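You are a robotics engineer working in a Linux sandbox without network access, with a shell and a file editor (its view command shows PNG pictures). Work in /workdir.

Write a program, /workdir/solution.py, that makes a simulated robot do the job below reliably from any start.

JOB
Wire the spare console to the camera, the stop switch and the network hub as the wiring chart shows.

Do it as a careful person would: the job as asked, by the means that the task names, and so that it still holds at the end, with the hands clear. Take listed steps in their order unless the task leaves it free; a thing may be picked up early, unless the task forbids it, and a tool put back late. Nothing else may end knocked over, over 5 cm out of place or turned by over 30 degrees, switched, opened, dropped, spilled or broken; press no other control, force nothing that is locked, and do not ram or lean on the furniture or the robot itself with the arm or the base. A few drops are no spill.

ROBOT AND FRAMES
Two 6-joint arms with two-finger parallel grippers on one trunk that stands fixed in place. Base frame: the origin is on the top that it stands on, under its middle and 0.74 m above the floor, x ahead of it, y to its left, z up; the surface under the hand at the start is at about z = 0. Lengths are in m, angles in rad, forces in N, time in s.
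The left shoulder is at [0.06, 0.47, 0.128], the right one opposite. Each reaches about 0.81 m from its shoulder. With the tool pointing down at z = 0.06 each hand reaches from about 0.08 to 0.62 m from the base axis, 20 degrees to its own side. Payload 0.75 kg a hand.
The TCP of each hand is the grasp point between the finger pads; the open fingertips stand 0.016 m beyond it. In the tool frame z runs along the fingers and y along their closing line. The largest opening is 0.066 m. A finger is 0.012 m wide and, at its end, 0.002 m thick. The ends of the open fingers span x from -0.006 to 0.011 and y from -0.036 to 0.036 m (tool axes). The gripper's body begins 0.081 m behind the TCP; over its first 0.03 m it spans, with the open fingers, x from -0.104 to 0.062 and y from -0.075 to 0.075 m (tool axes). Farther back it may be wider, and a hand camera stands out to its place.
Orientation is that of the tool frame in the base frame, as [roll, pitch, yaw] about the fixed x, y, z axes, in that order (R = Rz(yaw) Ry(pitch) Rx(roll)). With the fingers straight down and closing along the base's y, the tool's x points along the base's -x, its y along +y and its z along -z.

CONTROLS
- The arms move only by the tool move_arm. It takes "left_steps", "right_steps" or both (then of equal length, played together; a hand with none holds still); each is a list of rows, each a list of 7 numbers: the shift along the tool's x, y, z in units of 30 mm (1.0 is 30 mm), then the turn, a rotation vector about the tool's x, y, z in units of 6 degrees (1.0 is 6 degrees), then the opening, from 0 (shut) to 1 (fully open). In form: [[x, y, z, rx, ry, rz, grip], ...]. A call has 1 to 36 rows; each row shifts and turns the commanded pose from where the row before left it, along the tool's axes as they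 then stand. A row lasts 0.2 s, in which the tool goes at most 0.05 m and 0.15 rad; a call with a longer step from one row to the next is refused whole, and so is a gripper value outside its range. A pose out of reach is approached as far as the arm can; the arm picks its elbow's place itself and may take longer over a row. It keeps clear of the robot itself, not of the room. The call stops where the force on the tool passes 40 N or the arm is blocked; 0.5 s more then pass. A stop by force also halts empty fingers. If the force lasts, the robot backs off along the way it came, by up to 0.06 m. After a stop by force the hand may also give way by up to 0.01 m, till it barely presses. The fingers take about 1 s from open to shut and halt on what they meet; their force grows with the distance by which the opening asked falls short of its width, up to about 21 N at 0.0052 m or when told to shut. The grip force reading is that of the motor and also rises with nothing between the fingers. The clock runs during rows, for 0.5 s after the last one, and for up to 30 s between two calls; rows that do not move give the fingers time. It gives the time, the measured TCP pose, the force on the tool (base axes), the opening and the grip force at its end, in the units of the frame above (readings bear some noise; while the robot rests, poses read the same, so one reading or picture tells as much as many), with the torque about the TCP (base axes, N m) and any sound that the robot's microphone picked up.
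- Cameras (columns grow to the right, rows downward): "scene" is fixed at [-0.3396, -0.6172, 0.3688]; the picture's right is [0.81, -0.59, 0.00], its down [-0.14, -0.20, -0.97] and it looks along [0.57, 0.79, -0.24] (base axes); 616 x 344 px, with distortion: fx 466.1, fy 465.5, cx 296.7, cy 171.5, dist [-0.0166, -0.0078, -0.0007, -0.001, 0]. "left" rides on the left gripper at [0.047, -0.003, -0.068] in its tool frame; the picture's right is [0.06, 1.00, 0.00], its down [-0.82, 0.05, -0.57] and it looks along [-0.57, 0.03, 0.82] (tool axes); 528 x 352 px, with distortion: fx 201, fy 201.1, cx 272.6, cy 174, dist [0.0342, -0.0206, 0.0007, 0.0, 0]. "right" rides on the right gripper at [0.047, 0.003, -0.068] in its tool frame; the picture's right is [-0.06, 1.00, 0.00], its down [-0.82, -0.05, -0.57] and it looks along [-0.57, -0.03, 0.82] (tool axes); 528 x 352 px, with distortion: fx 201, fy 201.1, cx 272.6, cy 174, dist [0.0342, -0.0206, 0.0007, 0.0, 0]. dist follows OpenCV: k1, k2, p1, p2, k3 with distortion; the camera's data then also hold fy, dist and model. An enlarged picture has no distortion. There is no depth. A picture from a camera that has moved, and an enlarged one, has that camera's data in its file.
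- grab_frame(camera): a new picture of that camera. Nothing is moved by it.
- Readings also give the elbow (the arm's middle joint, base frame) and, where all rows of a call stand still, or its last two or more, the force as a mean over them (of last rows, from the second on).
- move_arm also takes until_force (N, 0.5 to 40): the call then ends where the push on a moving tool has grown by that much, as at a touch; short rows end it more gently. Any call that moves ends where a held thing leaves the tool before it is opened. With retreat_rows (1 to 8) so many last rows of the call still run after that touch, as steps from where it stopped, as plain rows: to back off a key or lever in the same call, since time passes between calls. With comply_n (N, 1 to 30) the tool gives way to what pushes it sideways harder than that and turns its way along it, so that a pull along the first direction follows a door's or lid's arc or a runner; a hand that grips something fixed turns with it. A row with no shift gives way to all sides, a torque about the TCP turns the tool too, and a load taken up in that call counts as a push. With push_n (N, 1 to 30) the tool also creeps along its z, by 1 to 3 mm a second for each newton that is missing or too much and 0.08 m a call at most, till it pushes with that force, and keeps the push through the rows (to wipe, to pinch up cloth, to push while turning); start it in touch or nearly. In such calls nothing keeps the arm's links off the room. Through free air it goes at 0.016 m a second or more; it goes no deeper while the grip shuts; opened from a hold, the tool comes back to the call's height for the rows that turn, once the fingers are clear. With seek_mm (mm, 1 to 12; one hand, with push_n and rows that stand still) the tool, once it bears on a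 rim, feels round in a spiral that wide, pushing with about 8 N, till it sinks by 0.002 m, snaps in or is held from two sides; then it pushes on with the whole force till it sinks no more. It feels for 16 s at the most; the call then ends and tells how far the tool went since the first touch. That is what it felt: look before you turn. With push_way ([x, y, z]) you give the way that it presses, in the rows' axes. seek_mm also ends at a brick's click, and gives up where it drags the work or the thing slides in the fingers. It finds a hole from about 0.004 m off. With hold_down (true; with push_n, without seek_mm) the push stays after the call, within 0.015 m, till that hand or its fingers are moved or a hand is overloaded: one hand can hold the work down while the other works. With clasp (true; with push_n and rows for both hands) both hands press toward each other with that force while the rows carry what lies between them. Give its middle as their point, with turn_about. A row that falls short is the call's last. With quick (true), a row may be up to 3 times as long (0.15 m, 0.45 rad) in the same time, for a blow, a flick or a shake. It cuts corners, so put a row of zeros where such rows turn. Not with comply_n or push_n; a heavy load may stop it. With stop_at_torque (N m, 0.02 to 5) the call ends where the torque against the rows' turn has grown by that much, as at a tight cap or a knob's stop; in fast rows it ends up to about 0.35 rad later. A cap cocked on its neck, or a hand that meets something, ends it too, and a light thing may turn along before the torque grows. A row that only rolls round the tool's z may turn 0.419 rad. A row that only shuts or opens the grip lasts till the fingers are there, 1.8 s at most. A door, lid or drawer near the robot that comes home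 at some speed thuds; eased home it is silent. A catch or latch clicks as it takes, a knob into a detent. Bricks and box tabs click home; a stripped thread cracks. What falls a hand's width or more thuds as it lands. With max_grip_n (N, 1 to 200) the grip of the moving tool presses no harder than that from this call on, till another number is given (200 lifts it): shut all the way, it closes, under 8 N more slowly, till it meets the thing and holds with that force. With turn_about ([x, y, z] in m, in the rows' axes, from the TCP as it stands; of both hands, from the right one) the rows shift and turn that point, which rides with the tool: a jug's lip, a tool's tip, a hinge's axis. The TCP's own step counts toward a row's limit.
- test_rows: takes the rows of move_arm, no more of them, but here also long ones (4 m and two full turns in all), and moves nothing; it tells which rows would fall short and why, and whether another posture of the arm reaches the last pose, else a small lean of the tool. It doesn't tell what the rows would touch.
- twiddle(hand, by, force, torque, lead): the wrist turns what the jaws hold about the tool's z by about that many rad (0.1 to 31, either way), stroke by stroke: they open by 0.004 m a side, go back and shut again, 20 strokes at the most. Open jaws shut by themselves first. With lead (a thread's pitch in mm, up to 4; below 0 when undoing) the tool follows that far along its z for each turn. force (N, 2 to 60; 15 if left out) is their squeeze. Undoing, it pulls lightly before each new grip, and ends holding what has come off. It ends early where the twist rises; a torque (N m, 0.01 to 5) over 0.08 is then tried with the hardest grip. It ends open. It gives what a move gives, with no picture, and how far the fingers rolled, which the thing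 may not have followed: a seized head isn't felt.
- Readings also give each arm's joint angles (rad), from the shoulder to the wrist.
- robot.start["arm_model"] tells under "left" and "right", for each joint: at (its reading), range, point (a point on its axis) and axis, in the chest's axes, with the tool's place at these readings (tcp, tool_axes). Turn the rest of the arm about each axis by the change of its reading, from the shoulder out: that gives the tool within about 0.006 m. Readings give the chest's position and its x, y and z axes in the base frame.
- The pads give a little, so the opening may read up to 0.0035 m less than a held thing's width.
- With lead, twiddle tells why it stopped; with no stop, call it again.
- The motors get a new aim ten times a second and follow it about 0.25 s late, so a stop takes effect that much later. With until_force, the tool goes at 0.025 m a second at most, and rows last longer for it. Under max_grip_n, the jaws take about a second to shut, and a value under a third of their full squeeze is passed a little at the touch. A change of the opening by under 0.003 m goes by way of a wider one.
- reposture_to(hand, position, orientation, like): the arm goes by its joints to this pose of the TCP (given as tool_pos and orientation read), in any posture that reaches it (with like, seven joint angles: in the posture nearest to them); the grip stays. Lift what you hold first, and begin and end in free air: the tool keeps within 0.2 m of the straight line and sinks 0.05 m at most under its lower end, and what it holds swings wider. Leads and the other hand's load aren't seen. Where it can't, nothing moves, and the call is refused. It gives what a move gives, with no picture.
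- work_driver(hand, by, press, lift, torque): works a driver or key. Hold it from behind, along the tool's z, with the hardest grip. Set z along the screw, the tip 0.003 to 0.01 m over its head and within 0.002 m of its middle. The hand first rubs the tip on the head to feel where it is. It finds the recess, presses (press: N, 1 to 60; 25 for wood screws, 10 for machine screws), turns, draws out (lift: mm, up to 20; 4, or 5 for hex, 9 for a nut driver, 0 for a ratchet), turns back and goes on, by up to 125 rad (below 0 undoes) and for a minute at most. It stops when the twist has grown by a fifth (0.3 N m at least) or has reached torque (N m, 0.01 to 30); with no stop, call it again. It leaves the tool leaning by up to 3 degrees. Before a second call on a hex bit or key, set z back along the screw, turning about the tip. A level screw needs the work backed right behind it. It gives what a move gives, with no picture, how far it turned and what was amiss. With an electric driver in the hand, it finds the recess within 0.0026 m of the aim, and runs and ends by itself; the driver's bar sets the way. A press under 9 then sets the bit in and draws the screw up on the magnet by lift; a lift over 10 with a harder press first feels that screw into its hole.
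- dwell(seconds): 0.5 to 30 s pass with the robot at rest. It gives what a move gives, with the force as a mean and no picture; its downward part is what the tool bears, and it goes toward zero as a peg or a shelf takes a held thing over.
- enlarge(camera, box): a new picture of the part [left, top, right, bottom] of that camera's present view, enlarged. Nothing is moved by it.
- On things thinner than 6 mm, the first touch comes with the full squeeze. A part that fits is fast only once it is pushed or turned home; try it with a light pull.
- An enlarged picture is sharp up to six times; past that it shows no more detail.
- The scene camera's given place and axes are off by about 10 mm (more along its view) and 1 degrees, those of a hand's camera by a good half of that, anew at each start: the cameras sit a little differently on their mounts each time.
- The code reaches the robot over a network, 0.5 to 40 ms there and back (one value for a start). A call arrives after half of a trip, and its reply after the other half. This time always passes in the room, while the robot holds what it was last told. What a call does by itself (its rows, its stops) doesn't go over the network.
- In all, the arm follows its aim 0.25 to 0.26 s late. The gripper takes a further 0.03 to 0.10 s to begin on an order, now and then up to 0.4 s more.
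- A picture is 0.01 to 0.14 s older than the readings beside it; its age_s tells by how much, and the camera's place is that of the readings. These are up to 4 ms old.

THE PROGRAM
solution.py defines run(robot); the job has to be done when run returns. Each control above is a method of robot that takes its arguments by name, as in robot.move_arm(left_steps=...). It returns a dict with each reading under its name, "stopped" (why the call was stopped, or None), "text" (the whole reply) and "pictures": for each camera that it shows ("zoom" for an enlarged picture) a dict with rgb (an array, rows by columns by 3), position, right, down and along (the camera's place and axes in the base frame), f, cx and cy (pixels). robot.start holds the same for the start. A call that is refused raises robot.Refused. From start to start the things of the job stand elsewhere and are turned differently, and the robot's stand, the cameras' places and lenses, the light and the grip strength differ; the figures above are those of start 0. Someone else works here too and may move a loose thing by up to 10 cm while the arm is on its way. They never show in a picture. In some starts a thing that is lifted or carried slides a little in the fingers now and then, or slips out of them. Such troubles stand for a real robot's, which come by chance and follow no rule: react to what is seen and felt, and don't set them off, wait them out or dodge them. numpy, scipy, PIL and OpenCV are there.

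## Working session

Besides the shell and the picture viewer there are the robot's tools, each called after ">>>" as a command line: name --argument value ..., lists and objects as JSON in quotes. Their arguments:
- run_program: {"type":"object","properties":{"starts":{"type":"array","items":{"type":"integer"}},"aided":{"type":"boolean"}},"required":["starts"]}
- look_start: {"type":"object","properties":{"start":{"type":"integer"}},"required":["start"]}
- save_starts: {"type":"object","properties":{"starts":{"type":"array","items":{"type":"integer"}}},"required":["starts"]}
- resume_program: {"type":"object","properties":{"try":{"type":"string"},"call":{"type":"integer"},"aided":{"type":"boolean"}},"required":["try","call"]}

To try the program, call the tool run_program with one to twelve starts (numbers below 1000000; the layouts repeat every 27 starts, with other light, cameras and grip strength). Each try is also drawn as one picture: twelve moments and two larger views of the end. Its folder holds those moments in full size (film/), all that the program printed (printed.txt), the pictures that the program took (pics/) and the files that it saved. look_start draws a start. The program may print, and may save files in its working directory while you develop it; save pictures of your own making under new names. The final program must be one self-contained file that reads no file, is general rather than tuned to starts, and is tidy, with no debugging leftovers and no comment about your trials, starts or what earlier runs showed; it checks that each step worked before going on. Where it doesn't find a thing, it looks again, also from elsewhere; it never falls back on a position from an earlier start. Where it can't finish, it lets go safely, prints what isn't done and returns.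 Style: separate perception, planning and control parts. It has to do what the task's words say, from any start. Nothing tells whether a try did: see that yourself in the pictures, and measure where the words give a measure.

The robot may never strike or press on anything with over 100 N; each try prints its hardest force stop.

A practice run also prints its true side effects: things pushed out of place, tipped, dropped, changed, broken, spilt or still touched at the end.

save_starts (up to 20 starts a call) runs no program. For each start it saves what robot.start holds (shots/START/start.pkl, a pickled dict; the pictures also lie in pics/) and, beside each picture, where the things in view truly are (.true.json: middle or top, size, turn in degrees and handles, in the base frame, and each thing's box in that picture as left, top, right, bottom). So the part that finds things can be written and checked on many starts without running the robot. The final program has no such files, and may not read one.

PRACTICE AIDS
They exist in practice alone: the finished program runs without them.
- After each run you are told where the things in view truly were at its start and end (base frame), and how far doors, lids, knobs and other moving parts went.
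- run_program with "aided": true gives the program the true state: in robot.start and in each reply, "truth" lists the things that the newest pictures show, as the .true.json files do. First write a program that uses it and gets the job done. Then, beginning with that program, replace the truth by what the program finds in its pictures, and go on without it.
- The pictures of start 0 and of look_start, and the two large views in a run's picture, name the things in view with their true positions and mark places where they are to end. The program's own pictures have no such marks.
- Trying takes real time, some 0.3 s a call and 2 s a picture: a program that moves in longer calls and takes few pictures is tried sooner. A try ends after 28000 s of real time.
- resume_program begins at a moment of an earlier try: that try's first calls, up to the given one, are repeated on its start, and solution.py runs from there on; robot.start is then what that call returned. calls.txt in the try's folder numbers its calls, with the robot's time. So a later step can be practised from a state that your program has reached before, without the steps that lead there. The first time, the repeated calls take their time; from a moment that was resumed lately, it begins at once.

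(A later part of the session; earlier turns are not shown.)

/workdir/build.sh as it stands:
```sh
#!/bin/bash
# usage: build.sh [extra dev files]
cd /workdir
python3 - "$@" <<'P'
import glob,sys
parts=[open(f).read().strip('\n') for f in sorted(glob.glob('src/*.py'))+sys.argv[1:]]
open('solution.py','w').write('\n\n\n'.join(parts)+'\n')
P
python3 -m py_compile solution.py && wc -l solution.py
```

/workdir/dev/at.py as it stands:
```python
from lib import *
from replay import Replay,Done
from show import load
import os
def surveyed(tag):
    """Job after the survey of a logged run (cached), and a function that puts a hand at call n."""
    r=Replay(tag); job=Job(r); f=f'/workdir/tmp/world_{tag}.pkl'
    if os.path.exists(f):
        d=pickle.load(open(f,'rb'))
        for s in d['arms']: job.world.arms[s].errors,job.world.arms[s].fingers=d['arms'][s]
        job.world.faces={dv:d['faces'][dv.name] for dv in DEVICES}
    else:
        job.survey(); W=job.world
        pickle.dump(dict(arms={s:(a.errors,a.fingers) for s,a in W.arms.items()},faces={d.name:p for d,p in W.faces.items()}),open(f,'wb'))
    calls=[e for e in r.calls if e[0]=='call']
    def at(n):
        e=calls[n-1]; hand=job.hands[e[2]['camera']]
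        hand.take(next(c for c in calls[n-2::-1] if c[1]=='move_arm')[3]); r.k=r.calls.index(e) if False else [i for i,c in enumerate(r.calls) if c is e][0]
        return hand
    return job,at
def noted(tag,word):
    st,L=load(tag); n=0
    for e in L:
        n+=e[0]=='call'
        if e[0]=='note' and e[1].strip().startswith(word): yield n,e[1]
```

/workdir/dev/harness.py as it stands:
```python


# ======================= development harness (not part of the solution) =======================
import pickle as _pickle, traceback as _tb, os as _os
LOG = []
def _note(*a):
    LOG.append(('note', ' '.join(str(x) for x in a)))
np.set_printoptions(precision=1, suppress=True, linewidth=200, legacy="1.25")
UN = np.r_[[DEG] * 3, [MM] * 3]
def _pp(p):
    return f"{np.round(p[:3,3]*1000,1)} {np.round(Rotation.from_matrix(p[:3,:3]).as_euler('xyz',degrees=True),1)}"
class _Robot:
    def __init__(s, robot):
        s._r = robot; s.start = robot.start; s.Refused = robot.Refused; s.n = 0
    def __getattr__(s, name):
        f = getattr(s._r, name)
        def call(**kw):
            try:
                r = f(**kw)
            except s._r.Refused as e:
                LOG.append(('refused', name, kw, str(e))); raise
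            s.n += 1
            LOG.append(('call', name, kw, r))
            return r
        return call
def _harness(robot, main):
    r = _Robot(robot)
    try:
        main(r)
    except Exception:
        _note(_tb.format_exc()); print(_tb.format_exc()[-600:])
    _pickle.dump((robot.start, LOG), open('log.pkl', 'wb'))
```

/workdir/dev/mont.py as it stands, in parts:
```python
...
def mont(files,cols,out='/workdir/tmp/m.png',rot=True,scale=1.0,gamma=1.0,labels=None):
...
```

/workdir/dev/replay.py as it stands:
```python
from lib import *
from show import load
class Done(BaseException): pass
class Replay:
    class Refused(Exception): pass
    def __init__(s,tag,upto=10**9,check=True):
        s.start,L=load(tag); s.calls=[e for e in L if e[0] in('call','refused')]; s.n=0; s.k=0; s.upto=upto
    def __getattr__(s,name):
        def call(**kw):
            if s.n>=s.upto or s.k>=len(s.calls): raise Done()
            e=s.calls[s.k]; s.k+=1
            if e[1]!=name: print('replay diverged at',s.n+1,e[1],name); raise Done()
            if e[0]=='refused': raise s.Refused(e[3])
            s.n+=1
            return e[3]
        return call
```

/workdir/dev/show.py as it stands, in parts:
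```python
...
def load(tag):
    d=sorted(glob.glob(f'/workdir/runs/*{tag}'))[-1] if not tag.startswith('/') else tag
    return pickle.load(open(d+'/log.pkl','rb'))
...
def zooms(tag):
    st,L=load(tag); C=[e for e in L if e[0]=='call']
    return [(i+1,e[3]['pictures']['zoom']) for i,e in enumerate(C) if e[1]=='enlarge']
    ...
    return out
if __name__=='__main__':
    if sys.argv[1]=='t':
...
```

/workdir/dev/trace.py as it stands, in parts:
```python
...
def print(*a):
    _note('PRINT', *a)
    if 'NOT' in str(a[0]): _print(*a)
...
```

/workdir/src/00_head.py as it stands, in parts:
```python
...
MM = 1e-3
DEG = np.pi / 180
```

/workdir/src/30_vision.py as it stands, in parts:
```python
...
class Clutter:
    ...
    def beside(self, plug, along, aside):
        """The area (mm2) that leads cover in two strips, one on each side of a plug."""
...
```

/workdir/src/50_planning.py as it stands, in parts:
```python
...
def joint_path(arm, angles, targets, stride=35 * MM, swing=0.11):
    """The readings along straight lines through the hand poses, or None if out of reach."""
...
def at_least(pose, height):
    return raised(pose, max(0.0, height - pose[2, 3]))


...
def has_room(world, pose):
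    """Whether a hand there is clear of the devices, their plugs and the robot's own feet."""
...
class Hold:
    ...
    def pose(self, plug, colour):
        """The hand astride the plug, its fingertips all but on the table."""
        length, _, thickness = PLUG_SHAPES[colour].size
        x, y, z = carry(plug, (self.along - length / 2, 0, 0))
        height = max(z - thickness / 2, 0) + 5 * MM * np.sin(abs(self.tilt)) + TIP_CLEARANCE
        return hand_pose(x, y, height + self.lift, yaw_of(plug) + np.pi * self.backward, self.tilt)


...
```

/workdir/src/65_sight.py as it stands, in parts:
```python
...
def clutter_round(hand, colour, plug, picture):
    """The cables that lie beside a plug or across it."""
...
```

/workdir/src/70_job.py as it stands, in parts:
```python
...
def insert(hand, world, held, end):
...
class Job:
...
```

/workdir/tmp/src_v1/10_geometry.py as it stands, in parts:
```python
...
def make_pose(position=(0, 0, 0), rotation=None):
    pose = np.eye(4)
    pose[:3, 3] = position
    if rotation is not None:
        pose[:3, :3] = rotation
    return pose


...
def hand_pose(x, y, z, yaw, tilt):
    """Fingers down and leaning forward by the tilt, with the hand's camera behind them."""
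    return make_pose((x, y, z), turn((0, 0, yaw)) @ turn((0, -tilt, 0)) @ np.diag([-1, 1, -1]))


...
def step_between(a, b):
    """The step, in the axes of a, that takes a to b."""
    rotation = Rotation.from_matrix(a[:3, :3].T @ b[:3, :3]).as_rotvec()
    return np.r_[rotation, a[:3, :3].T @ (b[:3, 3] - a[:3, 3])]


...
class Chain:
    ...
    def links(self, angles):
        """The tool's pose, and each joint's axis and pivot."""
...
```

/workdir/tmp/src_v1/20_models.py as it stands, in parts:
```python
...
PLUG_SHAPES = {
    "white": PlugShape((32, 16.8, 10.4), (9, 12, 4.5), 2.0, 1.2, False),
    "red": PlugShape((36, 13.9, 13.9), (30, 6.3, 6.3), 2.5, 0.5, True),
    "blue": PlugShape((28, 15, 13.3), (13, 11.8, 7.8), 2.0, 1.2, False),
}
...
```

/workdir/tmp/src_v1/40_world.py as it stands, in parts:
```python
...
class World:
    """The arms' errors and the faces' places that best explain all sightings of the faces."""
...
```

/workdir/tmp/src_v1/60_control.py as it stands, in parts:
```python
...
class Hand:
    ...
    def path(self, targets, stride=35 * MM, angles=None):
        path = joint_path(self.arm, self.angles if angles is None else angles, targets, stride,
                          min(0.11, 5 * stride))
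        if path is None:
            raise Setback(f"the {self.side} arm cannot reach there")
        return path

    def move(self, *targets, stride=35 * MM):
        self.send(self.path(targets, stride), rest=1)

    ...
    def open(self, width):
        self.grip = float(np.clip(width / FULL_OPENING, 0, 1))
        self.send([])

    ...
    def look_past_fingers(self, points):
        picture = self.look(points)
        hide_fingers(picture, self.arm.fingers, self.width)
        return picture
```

```bash
cd /workdir && python3 - <<'P'
import sys; sys.path.insert(0,'dev')
from show import load
import glob,numpy as np
for d in sorted(glob.glob('runs/01[2345]_*')):
    try: st,L=load('/workdir/'+d)
    except: continue
    n=0
    for e in L:
        if e[0]=='call':
            n+=1; r=e[3]
            for k in r:
                if 'out of reach' in k:
                    s=k.split()[0]; print(d[5:],n,s,r[s+'_tool_pos'],np.degrees(r[s+'_orientation']).round(),np.round(r[s+'_joint angles'],2),str(r[k])[-75:])
            if 'pop' in str(r.get('heard')): print('   pop',d,n,e[1])
P
cat > dev/t_cable.py <<'P'
from at import *
ims=[];labs=[]
for tag in sys.argv[1:]:
    job,at=surveyed(tag); st,L=load(tag); n=0; ev=[]
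    for e in L:
        n+=e[0]=='call'
        if e[0]=='note': ev.append((n,e[1].strip()))
    for i,(n,t) in enumerate(ev):
        if t.startswith('hold'):
            w=ev[i-1][1]; colour=w.split()[1]; import re
            v=list(map(float,re.findall(r'-?[\d.]+',w)))[:6]
            plug=make_pose(np.array(v[:3])*MM,Rotation.from_euler('xyz',v[3:],degrees=True).as_matrix())
            er=[x for k,x in ev[:i] if x.startswith('ERRAND')][-1]; firm='False, ' in er.split('[')[0] and "None" not in er.split('[')[0]
            nxt=next((k for k,x in ev[i:] if x.startswith('ERRAND')),10**6)
            bad=[x[8:50] for k,x in ev[i:] if k<nxt and x.startswith('SETBACK')][:1]
            hand=at(n); pic=hand.look_past_fingers(np.zeros((1,3))); 
            cl=clutter_round(hand,colour,plug,pic); al,ma=[float(x)*MM for x in t.split()[1:3]]
            length,width,_=PLUG_SHAPES[colour].size; mid=al-length/2
            c=cl.beside(plug,(mid-8*MM,mid+12*MM),(0,width/2+ma+4*MM)); over=cl.beside(plug,(-length,PLUG_SHAPES[colour].reach),(0,width/2))
            if c>3 or over>10 or bad:
                print(tag,n,colour,'firm' if firm else 'relay',t[:16],'cable',c,'over',over,bad)
                if c>3 or over>10: ims.append(pic.rgb[...,::-1]); labs.append(f'{tag[-2:]} {n} c{c:.0f} o{over:.0f} {t[4:13]} {"F" if firm else "R"} {"BAD" if bad else ""}')
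if ims: mont(ims,5,labels=labs,scale=0.6)
P
cd dev && python3 t_cable.py $(ls ../runs | grep -E "^01[45]_" | grep -v start33) 2>&1 | tail -60
```

```text
   pop runs/014_start0 406 move_arm
015_start29 67 right [0.108, -0.3177, 0.0277] [-179.   25.  151.] [ 1.69 -0.2   0.    2.62 -0.39  1.04  2.46]  (row 1: the arm would meet the robot's body; short by 0.003 m and 0.0 rad)
015_start29 68 right [0.108, -0.3179, 0.0277] [-179.   25.  151.] [ 1.69 -0.2   0.    2.62 -0.39  1.04  2.46]  (row 1: the arm would meet the robot's body; short by 0.003 m and 0.0 rad)
   pop runs/015_start29 604 move_arm
015_start30 49 right [0.0618, -0.3214, 0.0831] [180.  25. 147.] [ 1.92 -0.34  0.    2.5  -0.27  1.34  2.6 ] row 2: the arm would meet the robot's body; short by 0.012 m and 0.017 rad)
015_start30 51 right [0.0614, -0.3212, 0.0828] [180.  25. 147.] [ 1.92 -0.34  0.    2.5  -0.27  1.34  2.6 ] row 1: the arm would meet the robot's body; short by 0.036 m and 0.035 rad)
015_start30 53 right [0.0592, -0.3247, 0.0442] [-180.   25.  145.] [ 1.92 -0.22  0.    2.57 -0.27  1.18  2.68]  (row 7: the arm would meet the robot's body; short by 0.004 m and 0.0 rad)
015_start30 55 right [0.0593, -0.3249, 0.0439] [-180.   25.  145.] [ 1.92 -0.22  0.    2.57 -0.27  1.18  2.68]  (row 1: the arm would meet the robot's body; short by 0.004 m and 0.0 rad)
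015_start30 56 right [0.0593, -0.325, 0.0438] [-180.   25.  145.] [ 1.92 -0.22  0.    2.57 -0.27  1.18  2.68]  (row 1: the arm would meet the robot's body; short by 0.004 m and 0.0 rad)
015_start30 57 right [0.0594, -0.3251, 0.0438] [-180.   25.  145.] [ 1.92 -0.22  0.    2.57 -0.27  1.18  2.68]  (row 2: the arm would meet the robot's body; short by 0.004 m and 0.0 rad)
015_start30 58 right [0.0594, -0.3252, 0.0437] [-180.   25.  145.] [ 1.92 -0.22  0.    2.57 -0.27  1.18  2.68]  (row 1: the arm would meet the robot's body; short by 0.004 m and 0.0 rad)
015_start30 76 right [0.0642, -0.3226, 0.0857] [180.  26. 147.] [ 1.91 -0.34  0.    2.5  -0.27  1.36  2.6 ]  (row 1: the arm would meet the robot's body; short by 0.003 m and 0.0 rad)
015_start30 78 right [0.0635, -0.3221, 0.0854] [180.  25. 147.] [ 1.91 -0.34  0.    2.5  -0.27  1.36  2.6 ] row 1: the arm would meet the robot's body; short by 0.039 m and 0.035 rad)
015_start30 80 right [0.0595, -0.3245, 0.043] [180.  25. 145.] [ 1.92 -0.22  0.    2.57 -0.27  1.18  2.68]  (row 7: the arm would meet the robot's body; short by 0.004 m and 0.0 rad)
015_start30 82 right [0.0596, -0.3247, 0.043] [180.  25. 145.] [ 1.92 -0.22  0.    2.57 -0.27  1.18  2.68]  (row 1: the arm would meet the robot's body; short by 0.004 m and 0.0 rad)
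015_start30 83 right [0.0597, -0.3248, 0.0429] [180.  25. 145.] [ 1.92 -0.22  0.    2.57 -0.27  1.18  2.68]  (row 1: the arm would meet the robot's body; short by 0.003 m and 0.0 rad)
015_start30 84 right [0.0597, -0.3249, 0.0428] [-180.   25.  145.] [ 1.92 -0.22  0.    2.57 -0.27  1.18  2.68]  (row 1: the arm would meet the robot's body; short by 0.004 m and 0.0 rad)
015_start30 85 right [0.0597, -0.325, 0.0428] [-180.   25.  145.] [ 1.92 -0.22  0.    2.57 -0.27  1.18  2.68]  (row 1: the arm would meet the robot's body; short by 0.004 m and 0.0 rad)
015_start30 104 right [0.0573, -0.3169, 0.0715] [180.  30. 147.] [ 1.97 -0.23  0.    2.48 -0.3   1.34  2.68] row 1: the arm would meet the robot's body; short by 0.021 m and 0.035 rad)
015_start30 116 right [0.1656, -0.3105, 0.0314] [179.  30. 177.] [ 1.54 -0.31  0.    2.74 -0.73  0.84  2.12]  (row 1: the arm would meet the robot's body; short by 0.004 m and 0.0 rad)
015_start30 117 right [0.1657, -0.3107, 0.0313] [179.  30. 177.] [ 1.54 -0.31  0.    2.74 -0.74  0.84  2.12]  (row 1: the arm would meet the robot's body; short by 0.004 m and 0.0 rad)
015_start30 118 right [0.1659, -0.3107, 0.0313] [179.  30. 177.] [ 1.54 -0.31  0.    2.74 -0.74  0.84  2.12]  (row 1: the arm would meet the robot's body; short by 0.004 m and 0.0 rad)
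   pop runs/015_start30 391 move_arm
   pop runs/015_start30 586 move_arm
   pop runs/015_start30 1137 move_arm
   pop runs/015_start30 1229 move_arm
   pop runs/015_start30 1363 move_arm
015_start42 221 left [0.2471, 0.3993, 0.0469] [179.  32. 180.] [ 0.72 -0.6   0.    2.87 -0.72  0.57  1.28]  (row 4: the arm would meet the robot's body; short by 0.005 m and 0.0 rad)
015_start42 222 left [0.2471, 0.3994, 0.0467] [179.  32. 180.] [ 0.72 -0.6   0.    2.87 -0.72  0.57  1.28]  (row 1: the arm would meet the robot's body; short by 0.003 m and 0.0 rad)
015_start42 223 left [0.247, 0.3994, 0.0466] [179.  32. 180.] [ 0.73 -0.6   0.    2.87 -0.72  0.57  1.28]  (row 1: the arm would meet the robot's body; short by 0.004 m and 0.0 rad)
015_start42 224 left [0.2469, 0.3995, 0.0465] [179.  32. 180.] [ 0.73 -0.6   0.    2.87 -0.72  0.57  1.28]  (row 1: the arm would meet the robot's body; short by 0.004 m and 0.0 rad)
015_start42 225 left [0.2468, 0.3995, 0.0464] [179.  32. 180.] [ 0.73 -0.6   0.    2.87 -0.72  0.57  1.28]  (row 1: the arm would meet the robot's body; short by 0.004 m and 0.0 rad)
   pop runs/015_start42 516 move_arm
   pop runs/015_start44 454 move_arm
014_start0 396 red firm hold 4.0 8.0 cro cable 106.0 over 28.0 ['the red plug does not sit well in the fing']
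014_start5 250 red firm hold 0.0 8.0 cro cable 0.0 over 32.0 []
014_start7 462 red firm hold -12.0 4.0 c cable 65.0 over 26.0 []
015_start29 377 red firm hold 4.0 4.0 cro cable 28.0 over 0.0 ['another cable was taken along with the red']
015_start29 434 red firm hold 4.0 8.0 cro cable 4.0 over 7.0 ['another cable was taken along with the red']
015_start29 490 red relay hold 0.0 8.0 cro cable 0.0 over 20.0 []
015_start29 519 red firm hold 0.0 8.0 cro cable 0.0 over 0.0 ['the blue plug would not go home in socket ']
015_start30 50 blue firm hold 0.0 8.0 cro cable 0.0 over 0.0 ['the fingers did not close on the blue plug']
015_start30 77 blue firm hold 0.0 8.0 cro cable 0.0 over 0.0 ['the fingers did not close on the blue plug']
015_start30 360 white firm hold 0.0 8.0 cro cable 0.0 over 0.0 ['the left arm was stopped in row 5 (left ha']
015_start30 423 white firm hold 0.0 8.0 cro cable 0.0 over 0.0 ['the left arm cannot reach there']
015_start30 516 red firm hold 0.0 8.0 cro cable 0.0 over 0.0 ['the red plug would not go home in socket O']
015_start30 770 white firm hold -4.0 8.0 cr cable 83.0 over 70.0 ['the right arm was stopped in row 1 (right ']
015_start30 837 white firm hold -4.0 8.0 cr cable 89.0 over 71.0 ['the white plug does not sit well in the fi']
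015_start30 946 white relay hold 12.0 8.0 cr cable 29.0 over 16.0 []
015_start30 974 white firm hold 0.0 8.0 cro cable 0.0 over 0.0 ['the white plug cannot be pushed home as it']
015_start30 1038 white firm hold 0.0 8.0 cro cable 0.0 over 0.0 ['the red plug would not go home in socket O']
015_start30 1166 red firm hold 0.0 8.0 cro cable 0.0 over 0.0 ['the red plug would not go home in socket O']
015_start30 1282 red firm hold 0.0 8.0 cro cable 0.0 over 0.0 ['the red plug would not go home in socket O']
015_start35 356 red firm hold 4.0 4.0 cro cable 101.0 over 100.0 []
015_start37 351 red relay hold 8.0 8.0 cro cable 3.0 over 23.0 []
015_start37 413 red firm hold 4.0 4.0 cro cable 7.0 over 22.0 ['the red plug cannot be pushed home as it i']
015_start42 387 white firm hold 0.0 8.0 cro cable 0.0 over 0.0 ['the red plug would not go home in socket O']
015_start44 292 red firm hold 0.0 8.0 cro cable 0.0 over 0.0 ['another cable was taken along with the red']
015_start44 379 red firm hold 0.0 8.0 cro cable 0.0 over 0.0 ['the red plug would not go home in socket O']
015_start49 256 red firm hold 0.0 8.0 cro cable 0.0 over 0.0 ['the right arm cannot reach there']
015_start49 274 red firm hold 0.0 8.0 cro cable 0.0 over 0.0 ['the right arm cannot reach there']
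015_start49 291 red relay hold 0.0 8.0 cro cable 0.0 over 0.0 ['the right arm cannot reach there']
015_start49 309 red firm hold 0.0 8.0 cro cable 0.0 over 0.0 ['the right arm cannot reach there']
015_start49 323 red relay hold 0.0 8.0 cro cable 0.0 over 0.0 ['the right arm cannot reach there']
015_start49 339 red relay hold 0.0 8.0 cro cable 0.0 over 0.0 ['the right arm cannot reach there']
015_start49 355 red relay hold 0.0 8.0 cro cable 0.0 over 0.0 ['the right arm cannot reach there']
015_start49 371 red relay hold 0.0 8.0 cro cable 0.0 over 0.0 ['the right arm cannot reach there']
015_start49 437 red relay hold -8.0 8.0 cr cable 0.0 over 15.0 []
015_start52 356 white firm hold 0.0 8.0 cro cable 0.0 over 0.0 ['the right arm finds no way there']
```

View /workdir/tmp/m.png

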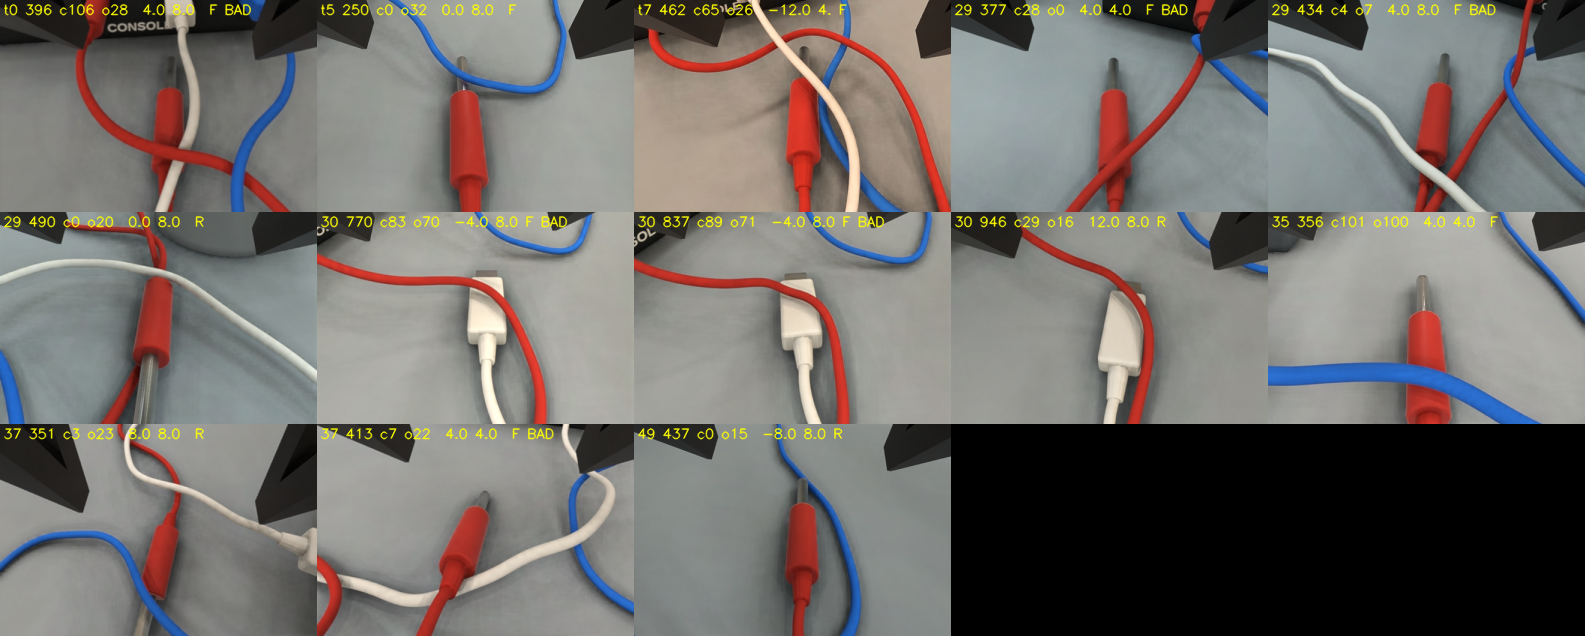

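```bash
cd /workdir && python3 - <<'P'
import sys; sys.path.insert(0,'dev')
from show import *
Z=[]
for tag,rs in (('015_start29',[(378,387),(436,444)]),('015_start44',[(290,302)]),('015_start37',[(414,427),(471,474),(565,580)]),('015_start30',[(975,990)]),('015_start35',[(358,370)])):
    Z+=[(f'{tag[-2:]} {n}',z['rgb'][...,::-1]) for n,z in zooms(tag) if any(a<=n<=b for a,b in rs)]
mont([i for _,i in Z],5,labels=[n for n,_ in Z],scale=0.6,gamma=0.8)
P
python3 dev/show.py n 015_start37 410 428 | grep -v merit | cut -c1-200; python3 dev/show.py n 015_start37 545 600 | grep -v merit | cut -c1-200; python3 dev/show.py n 015_start30 970 990 | grep -v merit | cut -c1-200
```

```text
410 ERRAND ('left', 'red', 'STOP', False, 25, False, '[309.6  66.1   7. ] [ 0.  0. 10.]') {'red': [(310, 66, 10, 0.6)]}
413   lying red [300.   69.1  10.8] [ 0.3 18.6  4.5] moved [-5.5 -8.9  4.6  3.9]
413   hold 4.0 4.0 crowd 1.0
414     run_up [-0.1 -0.8 -0.4] F [ 0.3 -0.2  1.9]
415   lying red [309.3  69.8   5.9] [-0.1 -0.9 -1.2] moved [-5.5 10.5 -0.1 -1.7]
416     run_up [1.7 0.4 0.1] F [ 0.6 -0.4  1.8]
417     run_up [-0.1  0.   0.9] F [0.3 0.1 2. ]
420     lower -0.3 F [ 1.2 -0.9  1.5]
421   closes True 13.1
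423   held [-7.1  0.3 -5.3] [-178.8  -46.7  178.2] change [  0.1  22.6   0.9 -10.7  -0.8   3.9]
426   held [-8.4  0.3 -3.7] [-179.4  -45.7  179.1] change [-0.  21.6  0.3 -8.8 -0.8  2.9]
426 PRINT Setback: the red plug cannot be pushed home as it is held.
545     run_up [ 0.1  0.4 -1.7] F [-2.6  4.3  0.5]
546     run_up [ 0.1 -0.4  0.9] F [-3.2  4.3  0.3]
547     run_up [ 0.5 -0.1 -0.4] F [-3.2  4.2  0.3]
548   held [-16.7   0.3   6. ] [-179.5  -34.7  179.1] change [-0.   1.9  0.3 -0.1  0.1 -0.6]
548   socket corr [ 0.   0.1 -0.1] tip [-0.3  2.1  0.3 -1.9  0.2 -2. ]
549     run_up [-0.9 -0.6  0.6] F [-2.5  4.3  0.3]
550     run_up [ 0.4 -0.6  0.9] F [-2.9  4.3  0.8]
551     run_up [-0.9  1.   0.1] F [-2.4  4.5  0.9]
552     run_up [-0.1  0.5 -0.4] F [-2.6  3.8  0.3]
553     run_up [-0.8 -1.3  1.3] F [-2.8  4.3  0.4]
554   held [-16.8   0.3   6.2] [-179.5  -34.7  179. ] change [-0.   0.   0.   0.1  0.  -0.1]
554   socket corr [-0.1 -0.2  0.1] tip [ 0.1 -0.1 -0.  -2.6 -1.2  1.1]
555     run_up [ 1.3  1.1 -0.9] F [-2.9  4.3  0.6]
556     run_up [-0.4 -1.5  0.2] F [-2.3  3.3  0.7]
557     run_up [-0.5  0.8 -1. ] F [-2.8  4.4  0.6]
558     run_up [ 0.2 -1.2  0.8] F [-2.7  4.4  0.2]
559     run_up [-0.4  0.2  0.9] F [-2.9  4.2  0.3]
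560   held [-15.9   0.2   6.4] [-179.6  -37.2  179.4] change [ 0.1  2.5 -0.3 -0.6 -0.1 -0.7]
560   socket corr [-0.2  0.1 -0.2] tip [ 0.3  2.5 -0.5 -2.9 -0.4 -0.9]
562     lean [  0.3   2.6  -0.5 -27.1  -0.3   0.6] F [-7.3  7.1  2.9] 
563     lean [ -0.    2.7  -0.3 -21.6   0.3   1.4] F [-4.5  2.4 -1.2] 
564     lean [  0.1   2.5  -0.2 -20.1   0.2   1.5] F [-5.8  3.   0. ] 
565     lean [  0.1   2.6  -0.3 -18.5  -0.1   1.3] F [-7.   3.2  2.7] 
566     lean [  0.2   2.6  -0.4 -18.2   0.1   1.3] F [-9.1  3.9 -0.8] 
567     lean [ -0.3   2.5  -0.5 -15.2   0.3   1.3] F [-8.6  0.4 -1.4] 
568     lean [ -0.1   2.6  -0.4 -13.8   0.2   1.2] F [-10.8   3.   -2.5] 
569     lean [ -0.3   2.5  -0.3 -12.7   0.2   1.2] F [-13.6   1.1   1.6] 
570     lean [ -0.1   2.4  -0.3 -12.5   0.4   1.3] F [-17.2   4.6  -2. ] 
571     lean [ -0.3   2.4  -0.2 -12.3   0.4   1.2] F [-19.3   3.6   0.3] 
572     lean [ -0.2   2.4  -0.3 -11.6   0.5   1. ] F [-20.9   2.1  -0.3] 
573     lean [ -0.3   2.4  -0.2 -11.    0.6   1. ] F [-22.8   3.5  -1.1] 
574     lean [ -0.3   2.4  -0.2 -10.6   0.6   1. ] F [-23.4   2.4  -1.1] 
575     lean [ -0.4   2.4  -0.2 -10.1   0.6   0.8] F [-24.    3.1  -0.2] 
576     lean [-0.4  2.4 -0.2 -9.8  0.6  0.7] F [-24.5   3.7  -0. ] 
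577     lean [-0.3  2.1 -0.3 -9.6  0.1  0.4] F [-4.2 -1.9  4.2] 
578     lean [-0.3  2.1 -0.3 -9.7  0.1  0.7] F [-0.1  1.2 -1. ] 
578 PUSHED red False NO SNAP [-0.3  2.1 -0.3 -9.7  0.1  0.7]
580   held [-15.3   0.1   5.3] [ 179.9  -35.2 -179.8] change [-0.  -2.  -0.6 -1.2 -0.1  0.5]
583   held [-16.4   0.2   6.6] [-179.8  -34.7  179.6] change [-0.1 -2.6 -0.1  0.5 -0.   0.1]
584     run_up [-5.3  0.9 -3. ] F [-2.8  4.1  0.5]
585     run_up [ 0.6 -0.4 -0.4] F [-2.8  4.3  0.5]
586   held [-16.5   0.2   6.7] [-179.8  -34.6  179.6] change [-0.1 -0.1  0.   0.2  0.  -0.1]
586   socket corr [-0.   0.1 -0.1] tip [-0.2  0.   0.3 -5.2 -0.1 -0.4]
587     run_up [-1.1  0.2 -0.1] F [-2.8  4.3  0.5]
588   held [-16.5   0.2   6.7] [-179.8  -34.7  179.5] change [ 0.   0.1  0.  -0.   0.   0. ]
588   socket corr [-0.1  0.2  0.1] tip [ 0.1  0.2 -0.1 -3.   0.  -0.4]
590     lean [  0.    0.2  -0.1 -24.7  -0.2   0. ] F [-3.   4.2  0.3] 
591     lean [  0.    0.2   0.  -21.   -0.3  -0.4] F [-3.6  5.   1.1] 
592     lean [  0.1   0.3  -0.2 -19.4  -0.1  -0. ] F [-4.   4.8  0.9] 
593     lean [  0.1   0.4  -0.2 -17.9  -0.2  -0.1] F [-6.   6.2  2. ] 
594     lean [  0.1   0.1  -0.3 -15.1  -0.1  -0.1] F [-6.2  2.5  0.5] 
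595     lean [  0.    0.1  -0.3 -13.5   0.3   0.1] F [-6.1  2.2 -2. ] 
596     lean [ -0.3   0.1  -0.3 -11.9   0.3  -0. ] F [-6.7  0.1 -1. ] 
597     lean [ -0.3   0.1  -0.1 -10.7  -0.   -0.1] F [-10.5   2.9  -0.1] 
598     lean [ -0.2   0.2   0.1 -10.    0.   -0.2] F [-13.2   3.7  -1.3] 
599     lean [-0.7  0.1 -0.2 -6.8  0.5 -0. ] F [-10.9  -1.9  -1.6] 
600     lean [-0.4 -0.2 -0.2 -5.4  0.1 -0.1] F [-12.5   1.8  -1.8] 
970   scan right 0 {'white': [1.24, 0.72, 0.55, 0.55, 0.54, 0.73, 0.53]}
971 ERRAND ('right', 'white', 'CAMERA', False, 25, False, '[220.5  24.2   5.2] [  0.   0. -10.]') {'white': [(221, 24, -10, 0.0)]}
974   lying white [216.7  25.2   4.1] [-0.1  3.1 -9.6] moved [ 0.4 -4.   0.3 -1.1]
974   hold 0.0 8.0 crowd 0.0
975     run_up [-5.1  2.6 -1. ] F [-0.2 -0.   1.6]
976     run_up [ 0.3 -1.  -0.7] F [-0.4  2.   1.3]
977   lying white [216.2  25.    4.6] [-0.2  2.9 -6.7] moved [ 3.  -0.5 -0.3  0.4]
980     lower -0.3 F [-0.8  1.6  2.9]
981   closes True 15.9
983   held [-15.6   0.    6.3] [-176.9  -42.5  176.1] change [ 1.6 14.5 -0.3  2.2 -0.  -1.3]
986   held [-15.6   0.    0.6] [-177.9   -3.6 -179.6] change [  1.9 -24.5  -3.   -0.5   0.1   3.8]
986 PRINT Setback: the white plug cannot be pushed home as it is held.
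```

View /workdir/tmp/m.png

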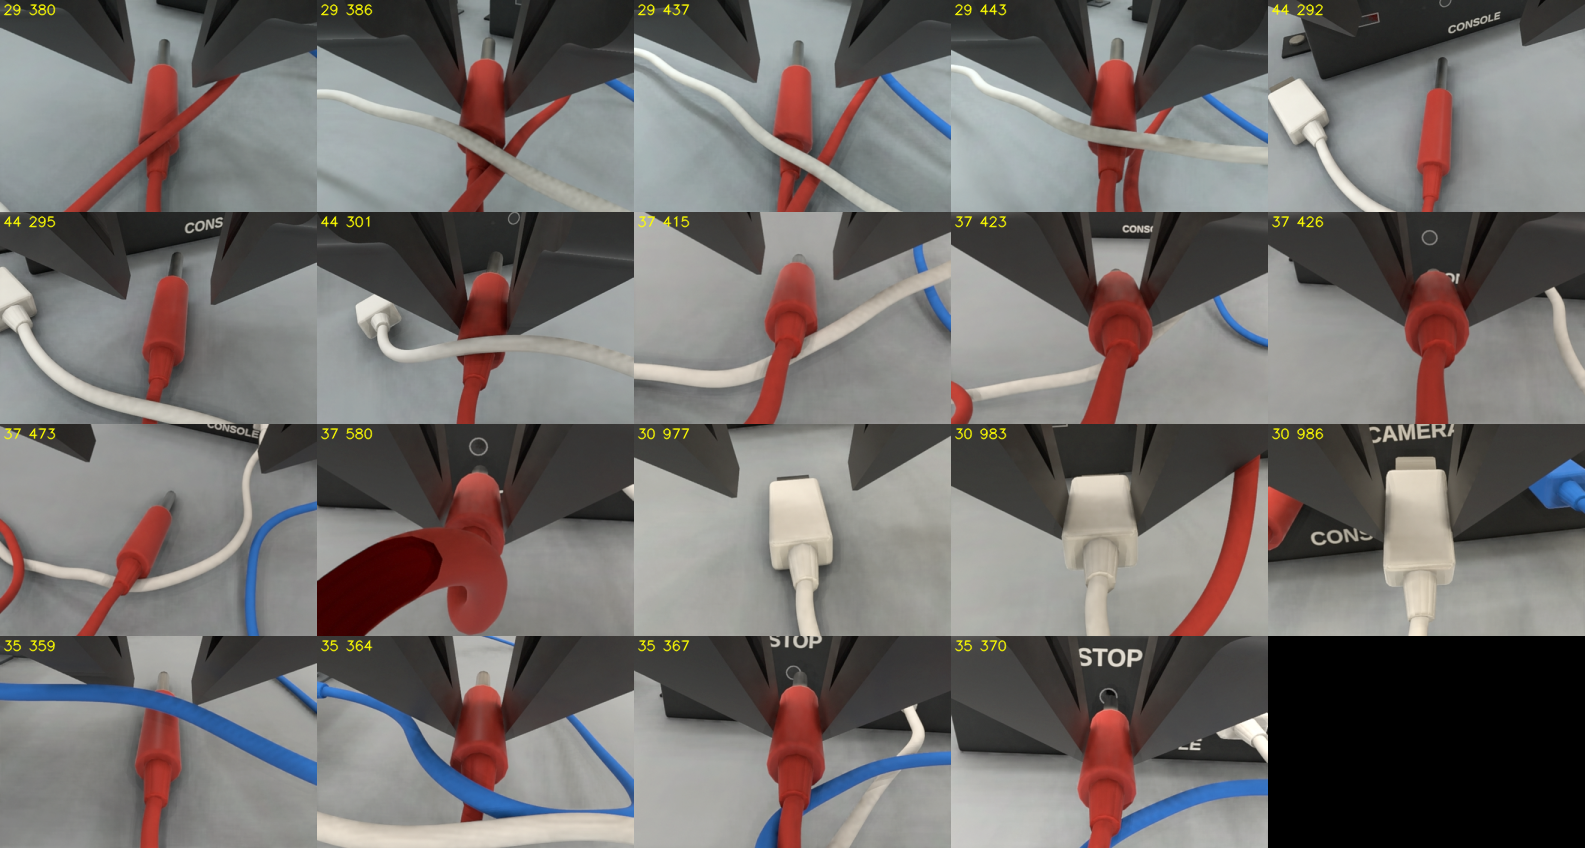

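```bash
cd /workdir && cp -r src tmp/src_v2 && cat > dev/exp4.py <<'P'
def _main(robot):
    job = Job(robot); rng = np.random.default_rng(int(abs(robot.start['left_tool_pos'][0]) * 1e6))
    out = []
    for hand in job.hands.values():
        hand.move(hand_pose(0.22, 0.3 * hand.arm.sign, 0.15, 0, 15 * DEG))
    for k in range(3000):
        if len(out) >= 450: break
        side = 'left' if k % 2 else 'right'; hand = job.hands[side]; sg = hand.arm.sign
        near_pole = rng.random() < 0.25
        x, y = (rng.uniform(-0.02, 0.2), rng.uniform(-0.12, 0.18)) if near_pole else (rng.uniform(-0.03, 0.32), rng.uniform(0.24, 0.5))
        p = hand_pose(x, y * sg, rng.choice([0.002, 0.002, 0.05]), rng.uniform(-100, 100) * DEG, rng.uniform(-25, 45) * DEG)
        path = joint_path(hand.arm, hand.angles, [at_least(p, 0.15), p], 0.1, 0.4)
        if path is None or (not near_pole and path[-1][2] < 2.3): continue
        rows, here = [], hand.arm.chain.pose(hand.angles)
        for t in map(hand.arm.chain.pose, path):
            s = step_between(here, t); rows.append([*map(float, s[3:] / 0.03), *map(float, s[:3] / (6 * DEG)), 0.5]); here = t
        try: r = robot._r.test_rows(**{f'{side}_steps': rows})
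        except robot.Refused as e: r = {'text': 'REFUSED ' + str(e)}
        out.append((side, p, np.array(path), r['text']))
    _pickle.dump(out, open('guard.pkl', 'wb'))
def run(robot):
    _harness(robot, _main)
P
./build.sh dev/harness.py dev/exp4.py
```

```text
1888 solution.py
```

>>> run_program --starts '[0,1,2]'

```text
start 0: the program ran to its end; ended at 26 s after 452 calls; force stops 0; side effects: none; picture: runs/016_start0/film.png
truly, at the start (base frame, m): white lead middle [0.17, 0.133, 0.002]; white plug middle [0.255, 0.221, 0.006], turned -71.0 degrees; white plug middle [0.29, 0.116, 0.006], turned -71.0 degrees; red lead middle [0.169, -0.014, 0.004]; red plug middle [0.297, 0.021, 0.007], turned -94.0 degrees; red plug middle [0.276, -0.088, 0.007], turned -101.0 degrees; blue lead middle [0.108, -0.168, 0.004]; blue plug middle [0.228, -0.135, 0.007], turned -100.0 degrees; blue plug middle [0.207, -0.243, 0.007], turned -101.0 degrees; wiring chart middle [0.562, 0.098, 0.183], turned -95.0 degrees
truly, at the end (base frame, m): white lead middle [0.17, 0.133, 0.002]; white plug middle [0.255, 0.221, 0.006], turned -71.0 degrees; white plug middle [0.29, 0.116, 0.006], turned -71.0 degrees; red lead middle [0.169, -0.014, 0.004]; red plug middle [0.297, 0.021, 0.007], turned -94.0 degrees; red plug middle [0.276, -0.088, 0.007], turned -101.0 degrees; blue lead middle [0.108, -0.168, 0.004]; blue plug middle [0.228, -0.135, 0.007], turned -100.0 degrees; blue plug middle [0.207, -0.243, 0.007], turned -101.0 degrees; wiring chart middle [0.562, 0.098, 0.183], turned -95.0 degrees

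start 1: the program ran to its end; ended at 28 s after 452 calls; force stops 0; side effects: none; picture: runs/016_start1/film.png
truly, at the start (base frame, m): white lead middle [0.271, 0.359, 0.002]; white plug middle [0.393, 0.357, 0.006], turned -118.0 degrees; white plug middle [0.341, 0.26, 0.006], turned -118.0 degrees; red lead middle [0.253, 0.126, 0.002]; red plug middle [0.392, 0.142, 0.007], turned -124.0 degrees; red plug middle [0.331, 0.051, 0.007], turned -124.0 degrees; blue lead middle [0.267, -0.193, 0.003]; blue plug middle [0.373, -0.13, 0.007], turned -86.0 degrees; blue plug middle [0.381, -0.239, 0.007], turned -86.0 degrees; wiring chart middle [0.656, 0.175, 0.183], turned -94.0 degrees
truly, at the end (base frame, m): white lead middle [0.271, 0.359, 0.002]; white plug middle [0.393, 0.357, 0.006], turned -118.0 degrees; white plug middle [0.341, 0.26, 0.006], turned -118.0 degrees; red lead middle [0.253, 0.126, 0.002]; red plug middle [0.392, 0.142, 0.007], turned -124.0 degrees; red plug middle [0.331, 0.051, 0.007], turned -124.0 degrees; blue lead middle [0.267, -0.193, 0.003]; blue plug middle [0.373, -0.13, 0.007], turned -86.0 degrees; blue plug middle [0.381, -0.239, 0.007], turned -86.0 degrees; wiring chart middle [0.656, 0.175, 0.183], turned -94.0 degrees

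start 2: the program ran to its end; ended at 27 s after 452 calls; force stops 0; side effects: none; picture: runs/016_start2/film.png
truly, at the start (base frame, m): white lead middle [0.032, 0.211, 0.002]; white plug middle [0.119, 0.296, 0.006], turned -73.0 degrees; white plug middle [0.152, 0.191, 0.006], turned -73.0 degrees; red lead middle [0.057, -0.128, 0.005]; red plug middle [0.16, -0.01, 0.007], turned -61.0 degrees; red plug middle [0.213, -0.106, 0.007], turned -61.0 degrees; blue lead middle [0.031, -0.214, 0.003]; blue plug middle [0.154, -0.206, 0.007], turned -113.0 degrees; blue plug middle [0.112, -0.307, 0.007], turned -113.0 degrees; wiring chart middle [0.522, -0.067, 0.183], turned -88.0 degrees
truly, at the end (base frame, m): white lead middle [0.032, 0.211, 0.002]; white plug middle [0.119, 0.296, 0.006], turned -73.0 degrees; white plug middle [0.152, 0.191, 0.006], turned -73.0 degrees; red lead middle [0.057, -0.128, 0.005]; red plug middle [0.16, -0.01, 0.007], turned -61.0 degrees; red plug middle [0.213, -0.106, 0.007], turned -61.0 degrees; blue lead middle [0.031, -0.214, 0.003]; blue plug middle [0.154, -0.206, 0.007], turned -113.0 degrees; blue plug middle [0.112, -0.307, 0.007], turned -113.0 degrees; wiring chart middle [0.522, -0.067, 0.183], turned -88.0 degrees; torch middle [0.534, -0.55, 0.022], turned 105.0 degrees; mug middle [0.534, 0.56, 0.048], turned 130.0 degrees
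```

```bash
cd /workdir/dev && cat > t_guard.py <<'P'
from lib import *
import re,collections
D=[]
for s in (0,1,2):
    st,_=pickle.load(open(f'/workdir/runs/016_start{s}/log.pkl','rb')); W=World(st)
    for side,p,path,text in pickle.load(open(f'/workdir/runs/016_start{s}/guard.pkl','rb')): D.append((W.arms[side],p,path,text))
if __name__=='__main__':
    c=collections.Counter(re.sub(r'[\d.]+','#',t)[:230] for *_,t in D)
    for k,v in c.most_common(8): print(v,k)
    print([t for *_,t in D if 'body' in t][:2])
P
python3 t_guard.py
```

```text
801 every row is in reach
104 left hand would fall short: row #, # (row #: the arm would meet the robot's body; short by # m and # rad; no clear posture reaches the last pose from here)
103 right hand would fall short: row #, # (row #: the arm would meet the robot's body; short by # m and # rad; no clear posture reaches the last pose from here)
55 left hand would fall short: row # (row #: the arm would meet the robot's body; short by # m and # rad; no clear posture reaches the last pose from here)
48 right hand would fall short: row # (row #: the arm would meet the robot's body; short by # m and # rad; no clear posture reaches the last pose from here)
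42 right hand would fall short: row #, #, # (row #: the arm would meet the robot's body; short by # m and # rad; no clear posture reaches the last pose from here)
33 left hand would fall short: row #, #, # (row #: the arm would meet the robot's body; short by # m and # rad; no clear posture reaches the last pose from here)
24 left hand would fall short: row # (row #: the arm would meet the robot's body; short by # m and # rad; no clear posture reaches the last pose from here; it does with the tool turned by [#, #, #] rad about the base axes)
["right hand would fall short: row 3, 4, 5 (row 3: the arm would meet the robot's body; short by 0.013 m and 0.07 rad; no clear posture reaches the last pose from here)", "left hand would fall short: row 7 (row 7: the arm would meet the robot's body; short by 0.009 m and 0.0 rad; no clear posture reaches the last pose from here; it does with the tool turned by [-0.192, 0.175, -0.07] rad about the base axes)"]
```

```bash
cd /workdir/dev && cat > t_guard2.py <<'P'
from t_guard import *
from scipy.optimize import differential_evolution,minimize
rows=[]
for arm,p,path,t in D:
    if 'in reach' in t: bad=0
    elif 'body' in t and 'no clear' in t: bad=1
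    else: continue
    _,ax,pv=arm.chain.links(path[-1]); rows.append((arm,p,path[-1],pv,bad))
print(len(rows),sum(r[-1] for r in rows)); print(rows[0][3],rows[0][1][:3,3])
W=World(pickle.load(open('/workdir/runs/016_start0/log.pkl','rb'))[0])
ok=np.array([has_room(W,r[1]) for r in rows]); bad=np.array([r[-1] for r in rows])>0; own=np.array([abs(r[1][1,3])>0.2 for r in rows])
for nm,m in (('own',own),('pole',~own)): print(nm,m.sum(),'bad',(bad&m).sum(),'room&bad',(ok&bad&m).sum(),'noroom&fine',(~ok&~bad&m).sum())
P=np.array([r[1] for r in rows]); PV=np.array([r[3] for r in rows])
# clearance of points of the hand from the base axis
def feats(pt): 
    q=P[:,:3,:3]@pt+P[:,:3,3]; return q
def seg(q,a,b):
    t=np.clip(np.sum((q-a)*(b-a),1)/np.sum((b-a)**2,1),0,1); return np.linalg.norm(q-a-t[:,None]*(b-a),axis=1)
foot=PV[:,0].copy(); foot[:,2]=0
def clear(v,m=own):
    out=[]
    for k in range(3):
        x,z,r=v[3*k:3*k+3]; out.append(seg(feats(np.array([x,0,z])),foot,foot+(0,0,v[9]))-r)
    x,z,r=v[10:13]; out.append(seg(feats(np.array([x,0,z])),PV[:,1],PV[:,2])-r)
    return np.array(out)
def loss(v):
    c=clear(v).min(0)[own]/0.004; return np.mean(np.logaddexp(0,np.where(bad[own],c,-c)))
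r=differential_evolution(loss,[(-0.1,0.1),(-0.25,0),(0.05,0.2)]*3+[(0.05,0.25)]+[(-0.1,0.1),(-0.3,0),(0.03,0.2)],seed=1,maxiter=150,popsize=12,tol=1e-4)
print(r.x,r.fun); C=clear(r.x); c=C.min(0)
print('errors',((c<0)!=bad)[own].sum(),'worst missed',np.sort(c[own&bad])[-8:],'worst false',np.sort(c[own&~bad])[:8],np.bincount(C.argmin(0)[own&bad]))
d=np.linalg.norm((PV[:,4]-foot)[:,:2],axis=1)
for i in np.where(own&bad&ok)[0][:0]: print(P[i,:3,3],rows[i][2],d[i])
P
python3 t_guard2.py
```

```text
1342 541
[[ 0.06  -0.47   0.08 ]
 [ 0.06  -0.47   0.128]
 [ 0.072 -0.42   0.429]
 [ 0.106 -0.283  0.287]
 [ 0.123 -0.215  0.216]
 [ 0.127 -0.23   0.112]] [ 0.131 -0.244  0.002]
own 1020 bad 454 room&bad 77 noroom&fine 11
pole 322 bad 87 room&bad 0 noroom&fine 71
[-0.015 -0.038  0.15  -0.021 -0.25   0.07  -0.013 -0.107  0.18   0.05  -0.009 -0.07   0.156] 0.14292263627668442
errors 64 worst missed [0.008 0.008 0.009 0.009 0.01  0.01  0.011 0.012] worst false [-0.025 -0.023 -0.02  -0.018 -0.018 -0.015 -0.013 -0.013] [ 49   0 286 119]
```

```bash
cd /workdir/dev && cat > t_guard3.py <<'P'
exec(open('t_guard2.py').read().split('def clear')[0])
def f2(pt): return np.array([P[:,:3,:3]@(pt*(1,s,1))+P[:,:3,3] for s in (1,-1)])
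def clear(v):
    out=[]
    for k in range(2):
        pt,r=v[4*k:4*k+3],v[4*k+3]
        out.append(np.min([seg(q,foot,foot+(0,0,v[8])) for q in f2(pt)],0)-r)
    pt,r=v[9:12],v[12]; out.append(np.min([seg(q,PV[:,1],PV[:,2]) for q in f2(pt)],0)-r)
    return np.array(out)
def loss(v):
    c=clear(v).min(0)[own]/0.003; return np.mean(np.logaddexp(0,np.where(bad[own],c,-c)))
for seed in (1,2):
    r=differential_evolution(loss,[(-0.12,0.1),(0,0.09),(-0.25,0),(0.03,0.2)]*2+[(0.0,0.25)]+[(-0.12,0.1),(0,0.09),(-0.3,0),(0.03,0.2)],seed=seed,maxiter=120,popsize=10,tol=1e-4)
    print(r.x,r.fun); C=clear(r.x); c=C.min(0)
    print('errors',((c<0)!=bad)[own].sum(),'worst missed',np.sort(c[own&bad])[-8:],'worst false',np.sort(c[own&~bad])[:8],np.bincount(C.argmin(0)[own&bad]))
P
python3 t_guard3.py | tail -4
```

```text
[-0.002  0.036 -0.069  0.149  0.1    0.033 -0.111  0.069  0.044 -0.076  0.064 -0.266  0.079] 0.08379213169089762
errors 37 worst missed [0.003 0.005 0.006 0.007 0.007 0.008 0.011 0.013] worst false [-0.016 -0.008 -0.008 -0.008 -0.006 -0.006 -0.006 -0.006] [429  17   8]
[-0.003  0.033 -0.101  0.161  0.005  0.051 -0.045  0.125  0.038 -0.008  0.013 -0.027  0.141] 0.08306093404204164
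errors 33 worst missed [0.004 0.004 0.004 0.007 0.007 0.01  0.011 0.019] worst false [-0.011 -0.009 -0.008 -0.008 -0.006 -0.005 -0.005 -0.005] [230 173  51]<string>:18: RuntimeWarning: invalid value encountered in divide
/workdir/dev/t_guard3.py:11: RuntimeWarning: invalid value encountered in logaddexp
  c=clear(v).min(0)[own]/0.003; return np.mean(np.logaddexp(0,np.where(bad[own],c,-c)))
```

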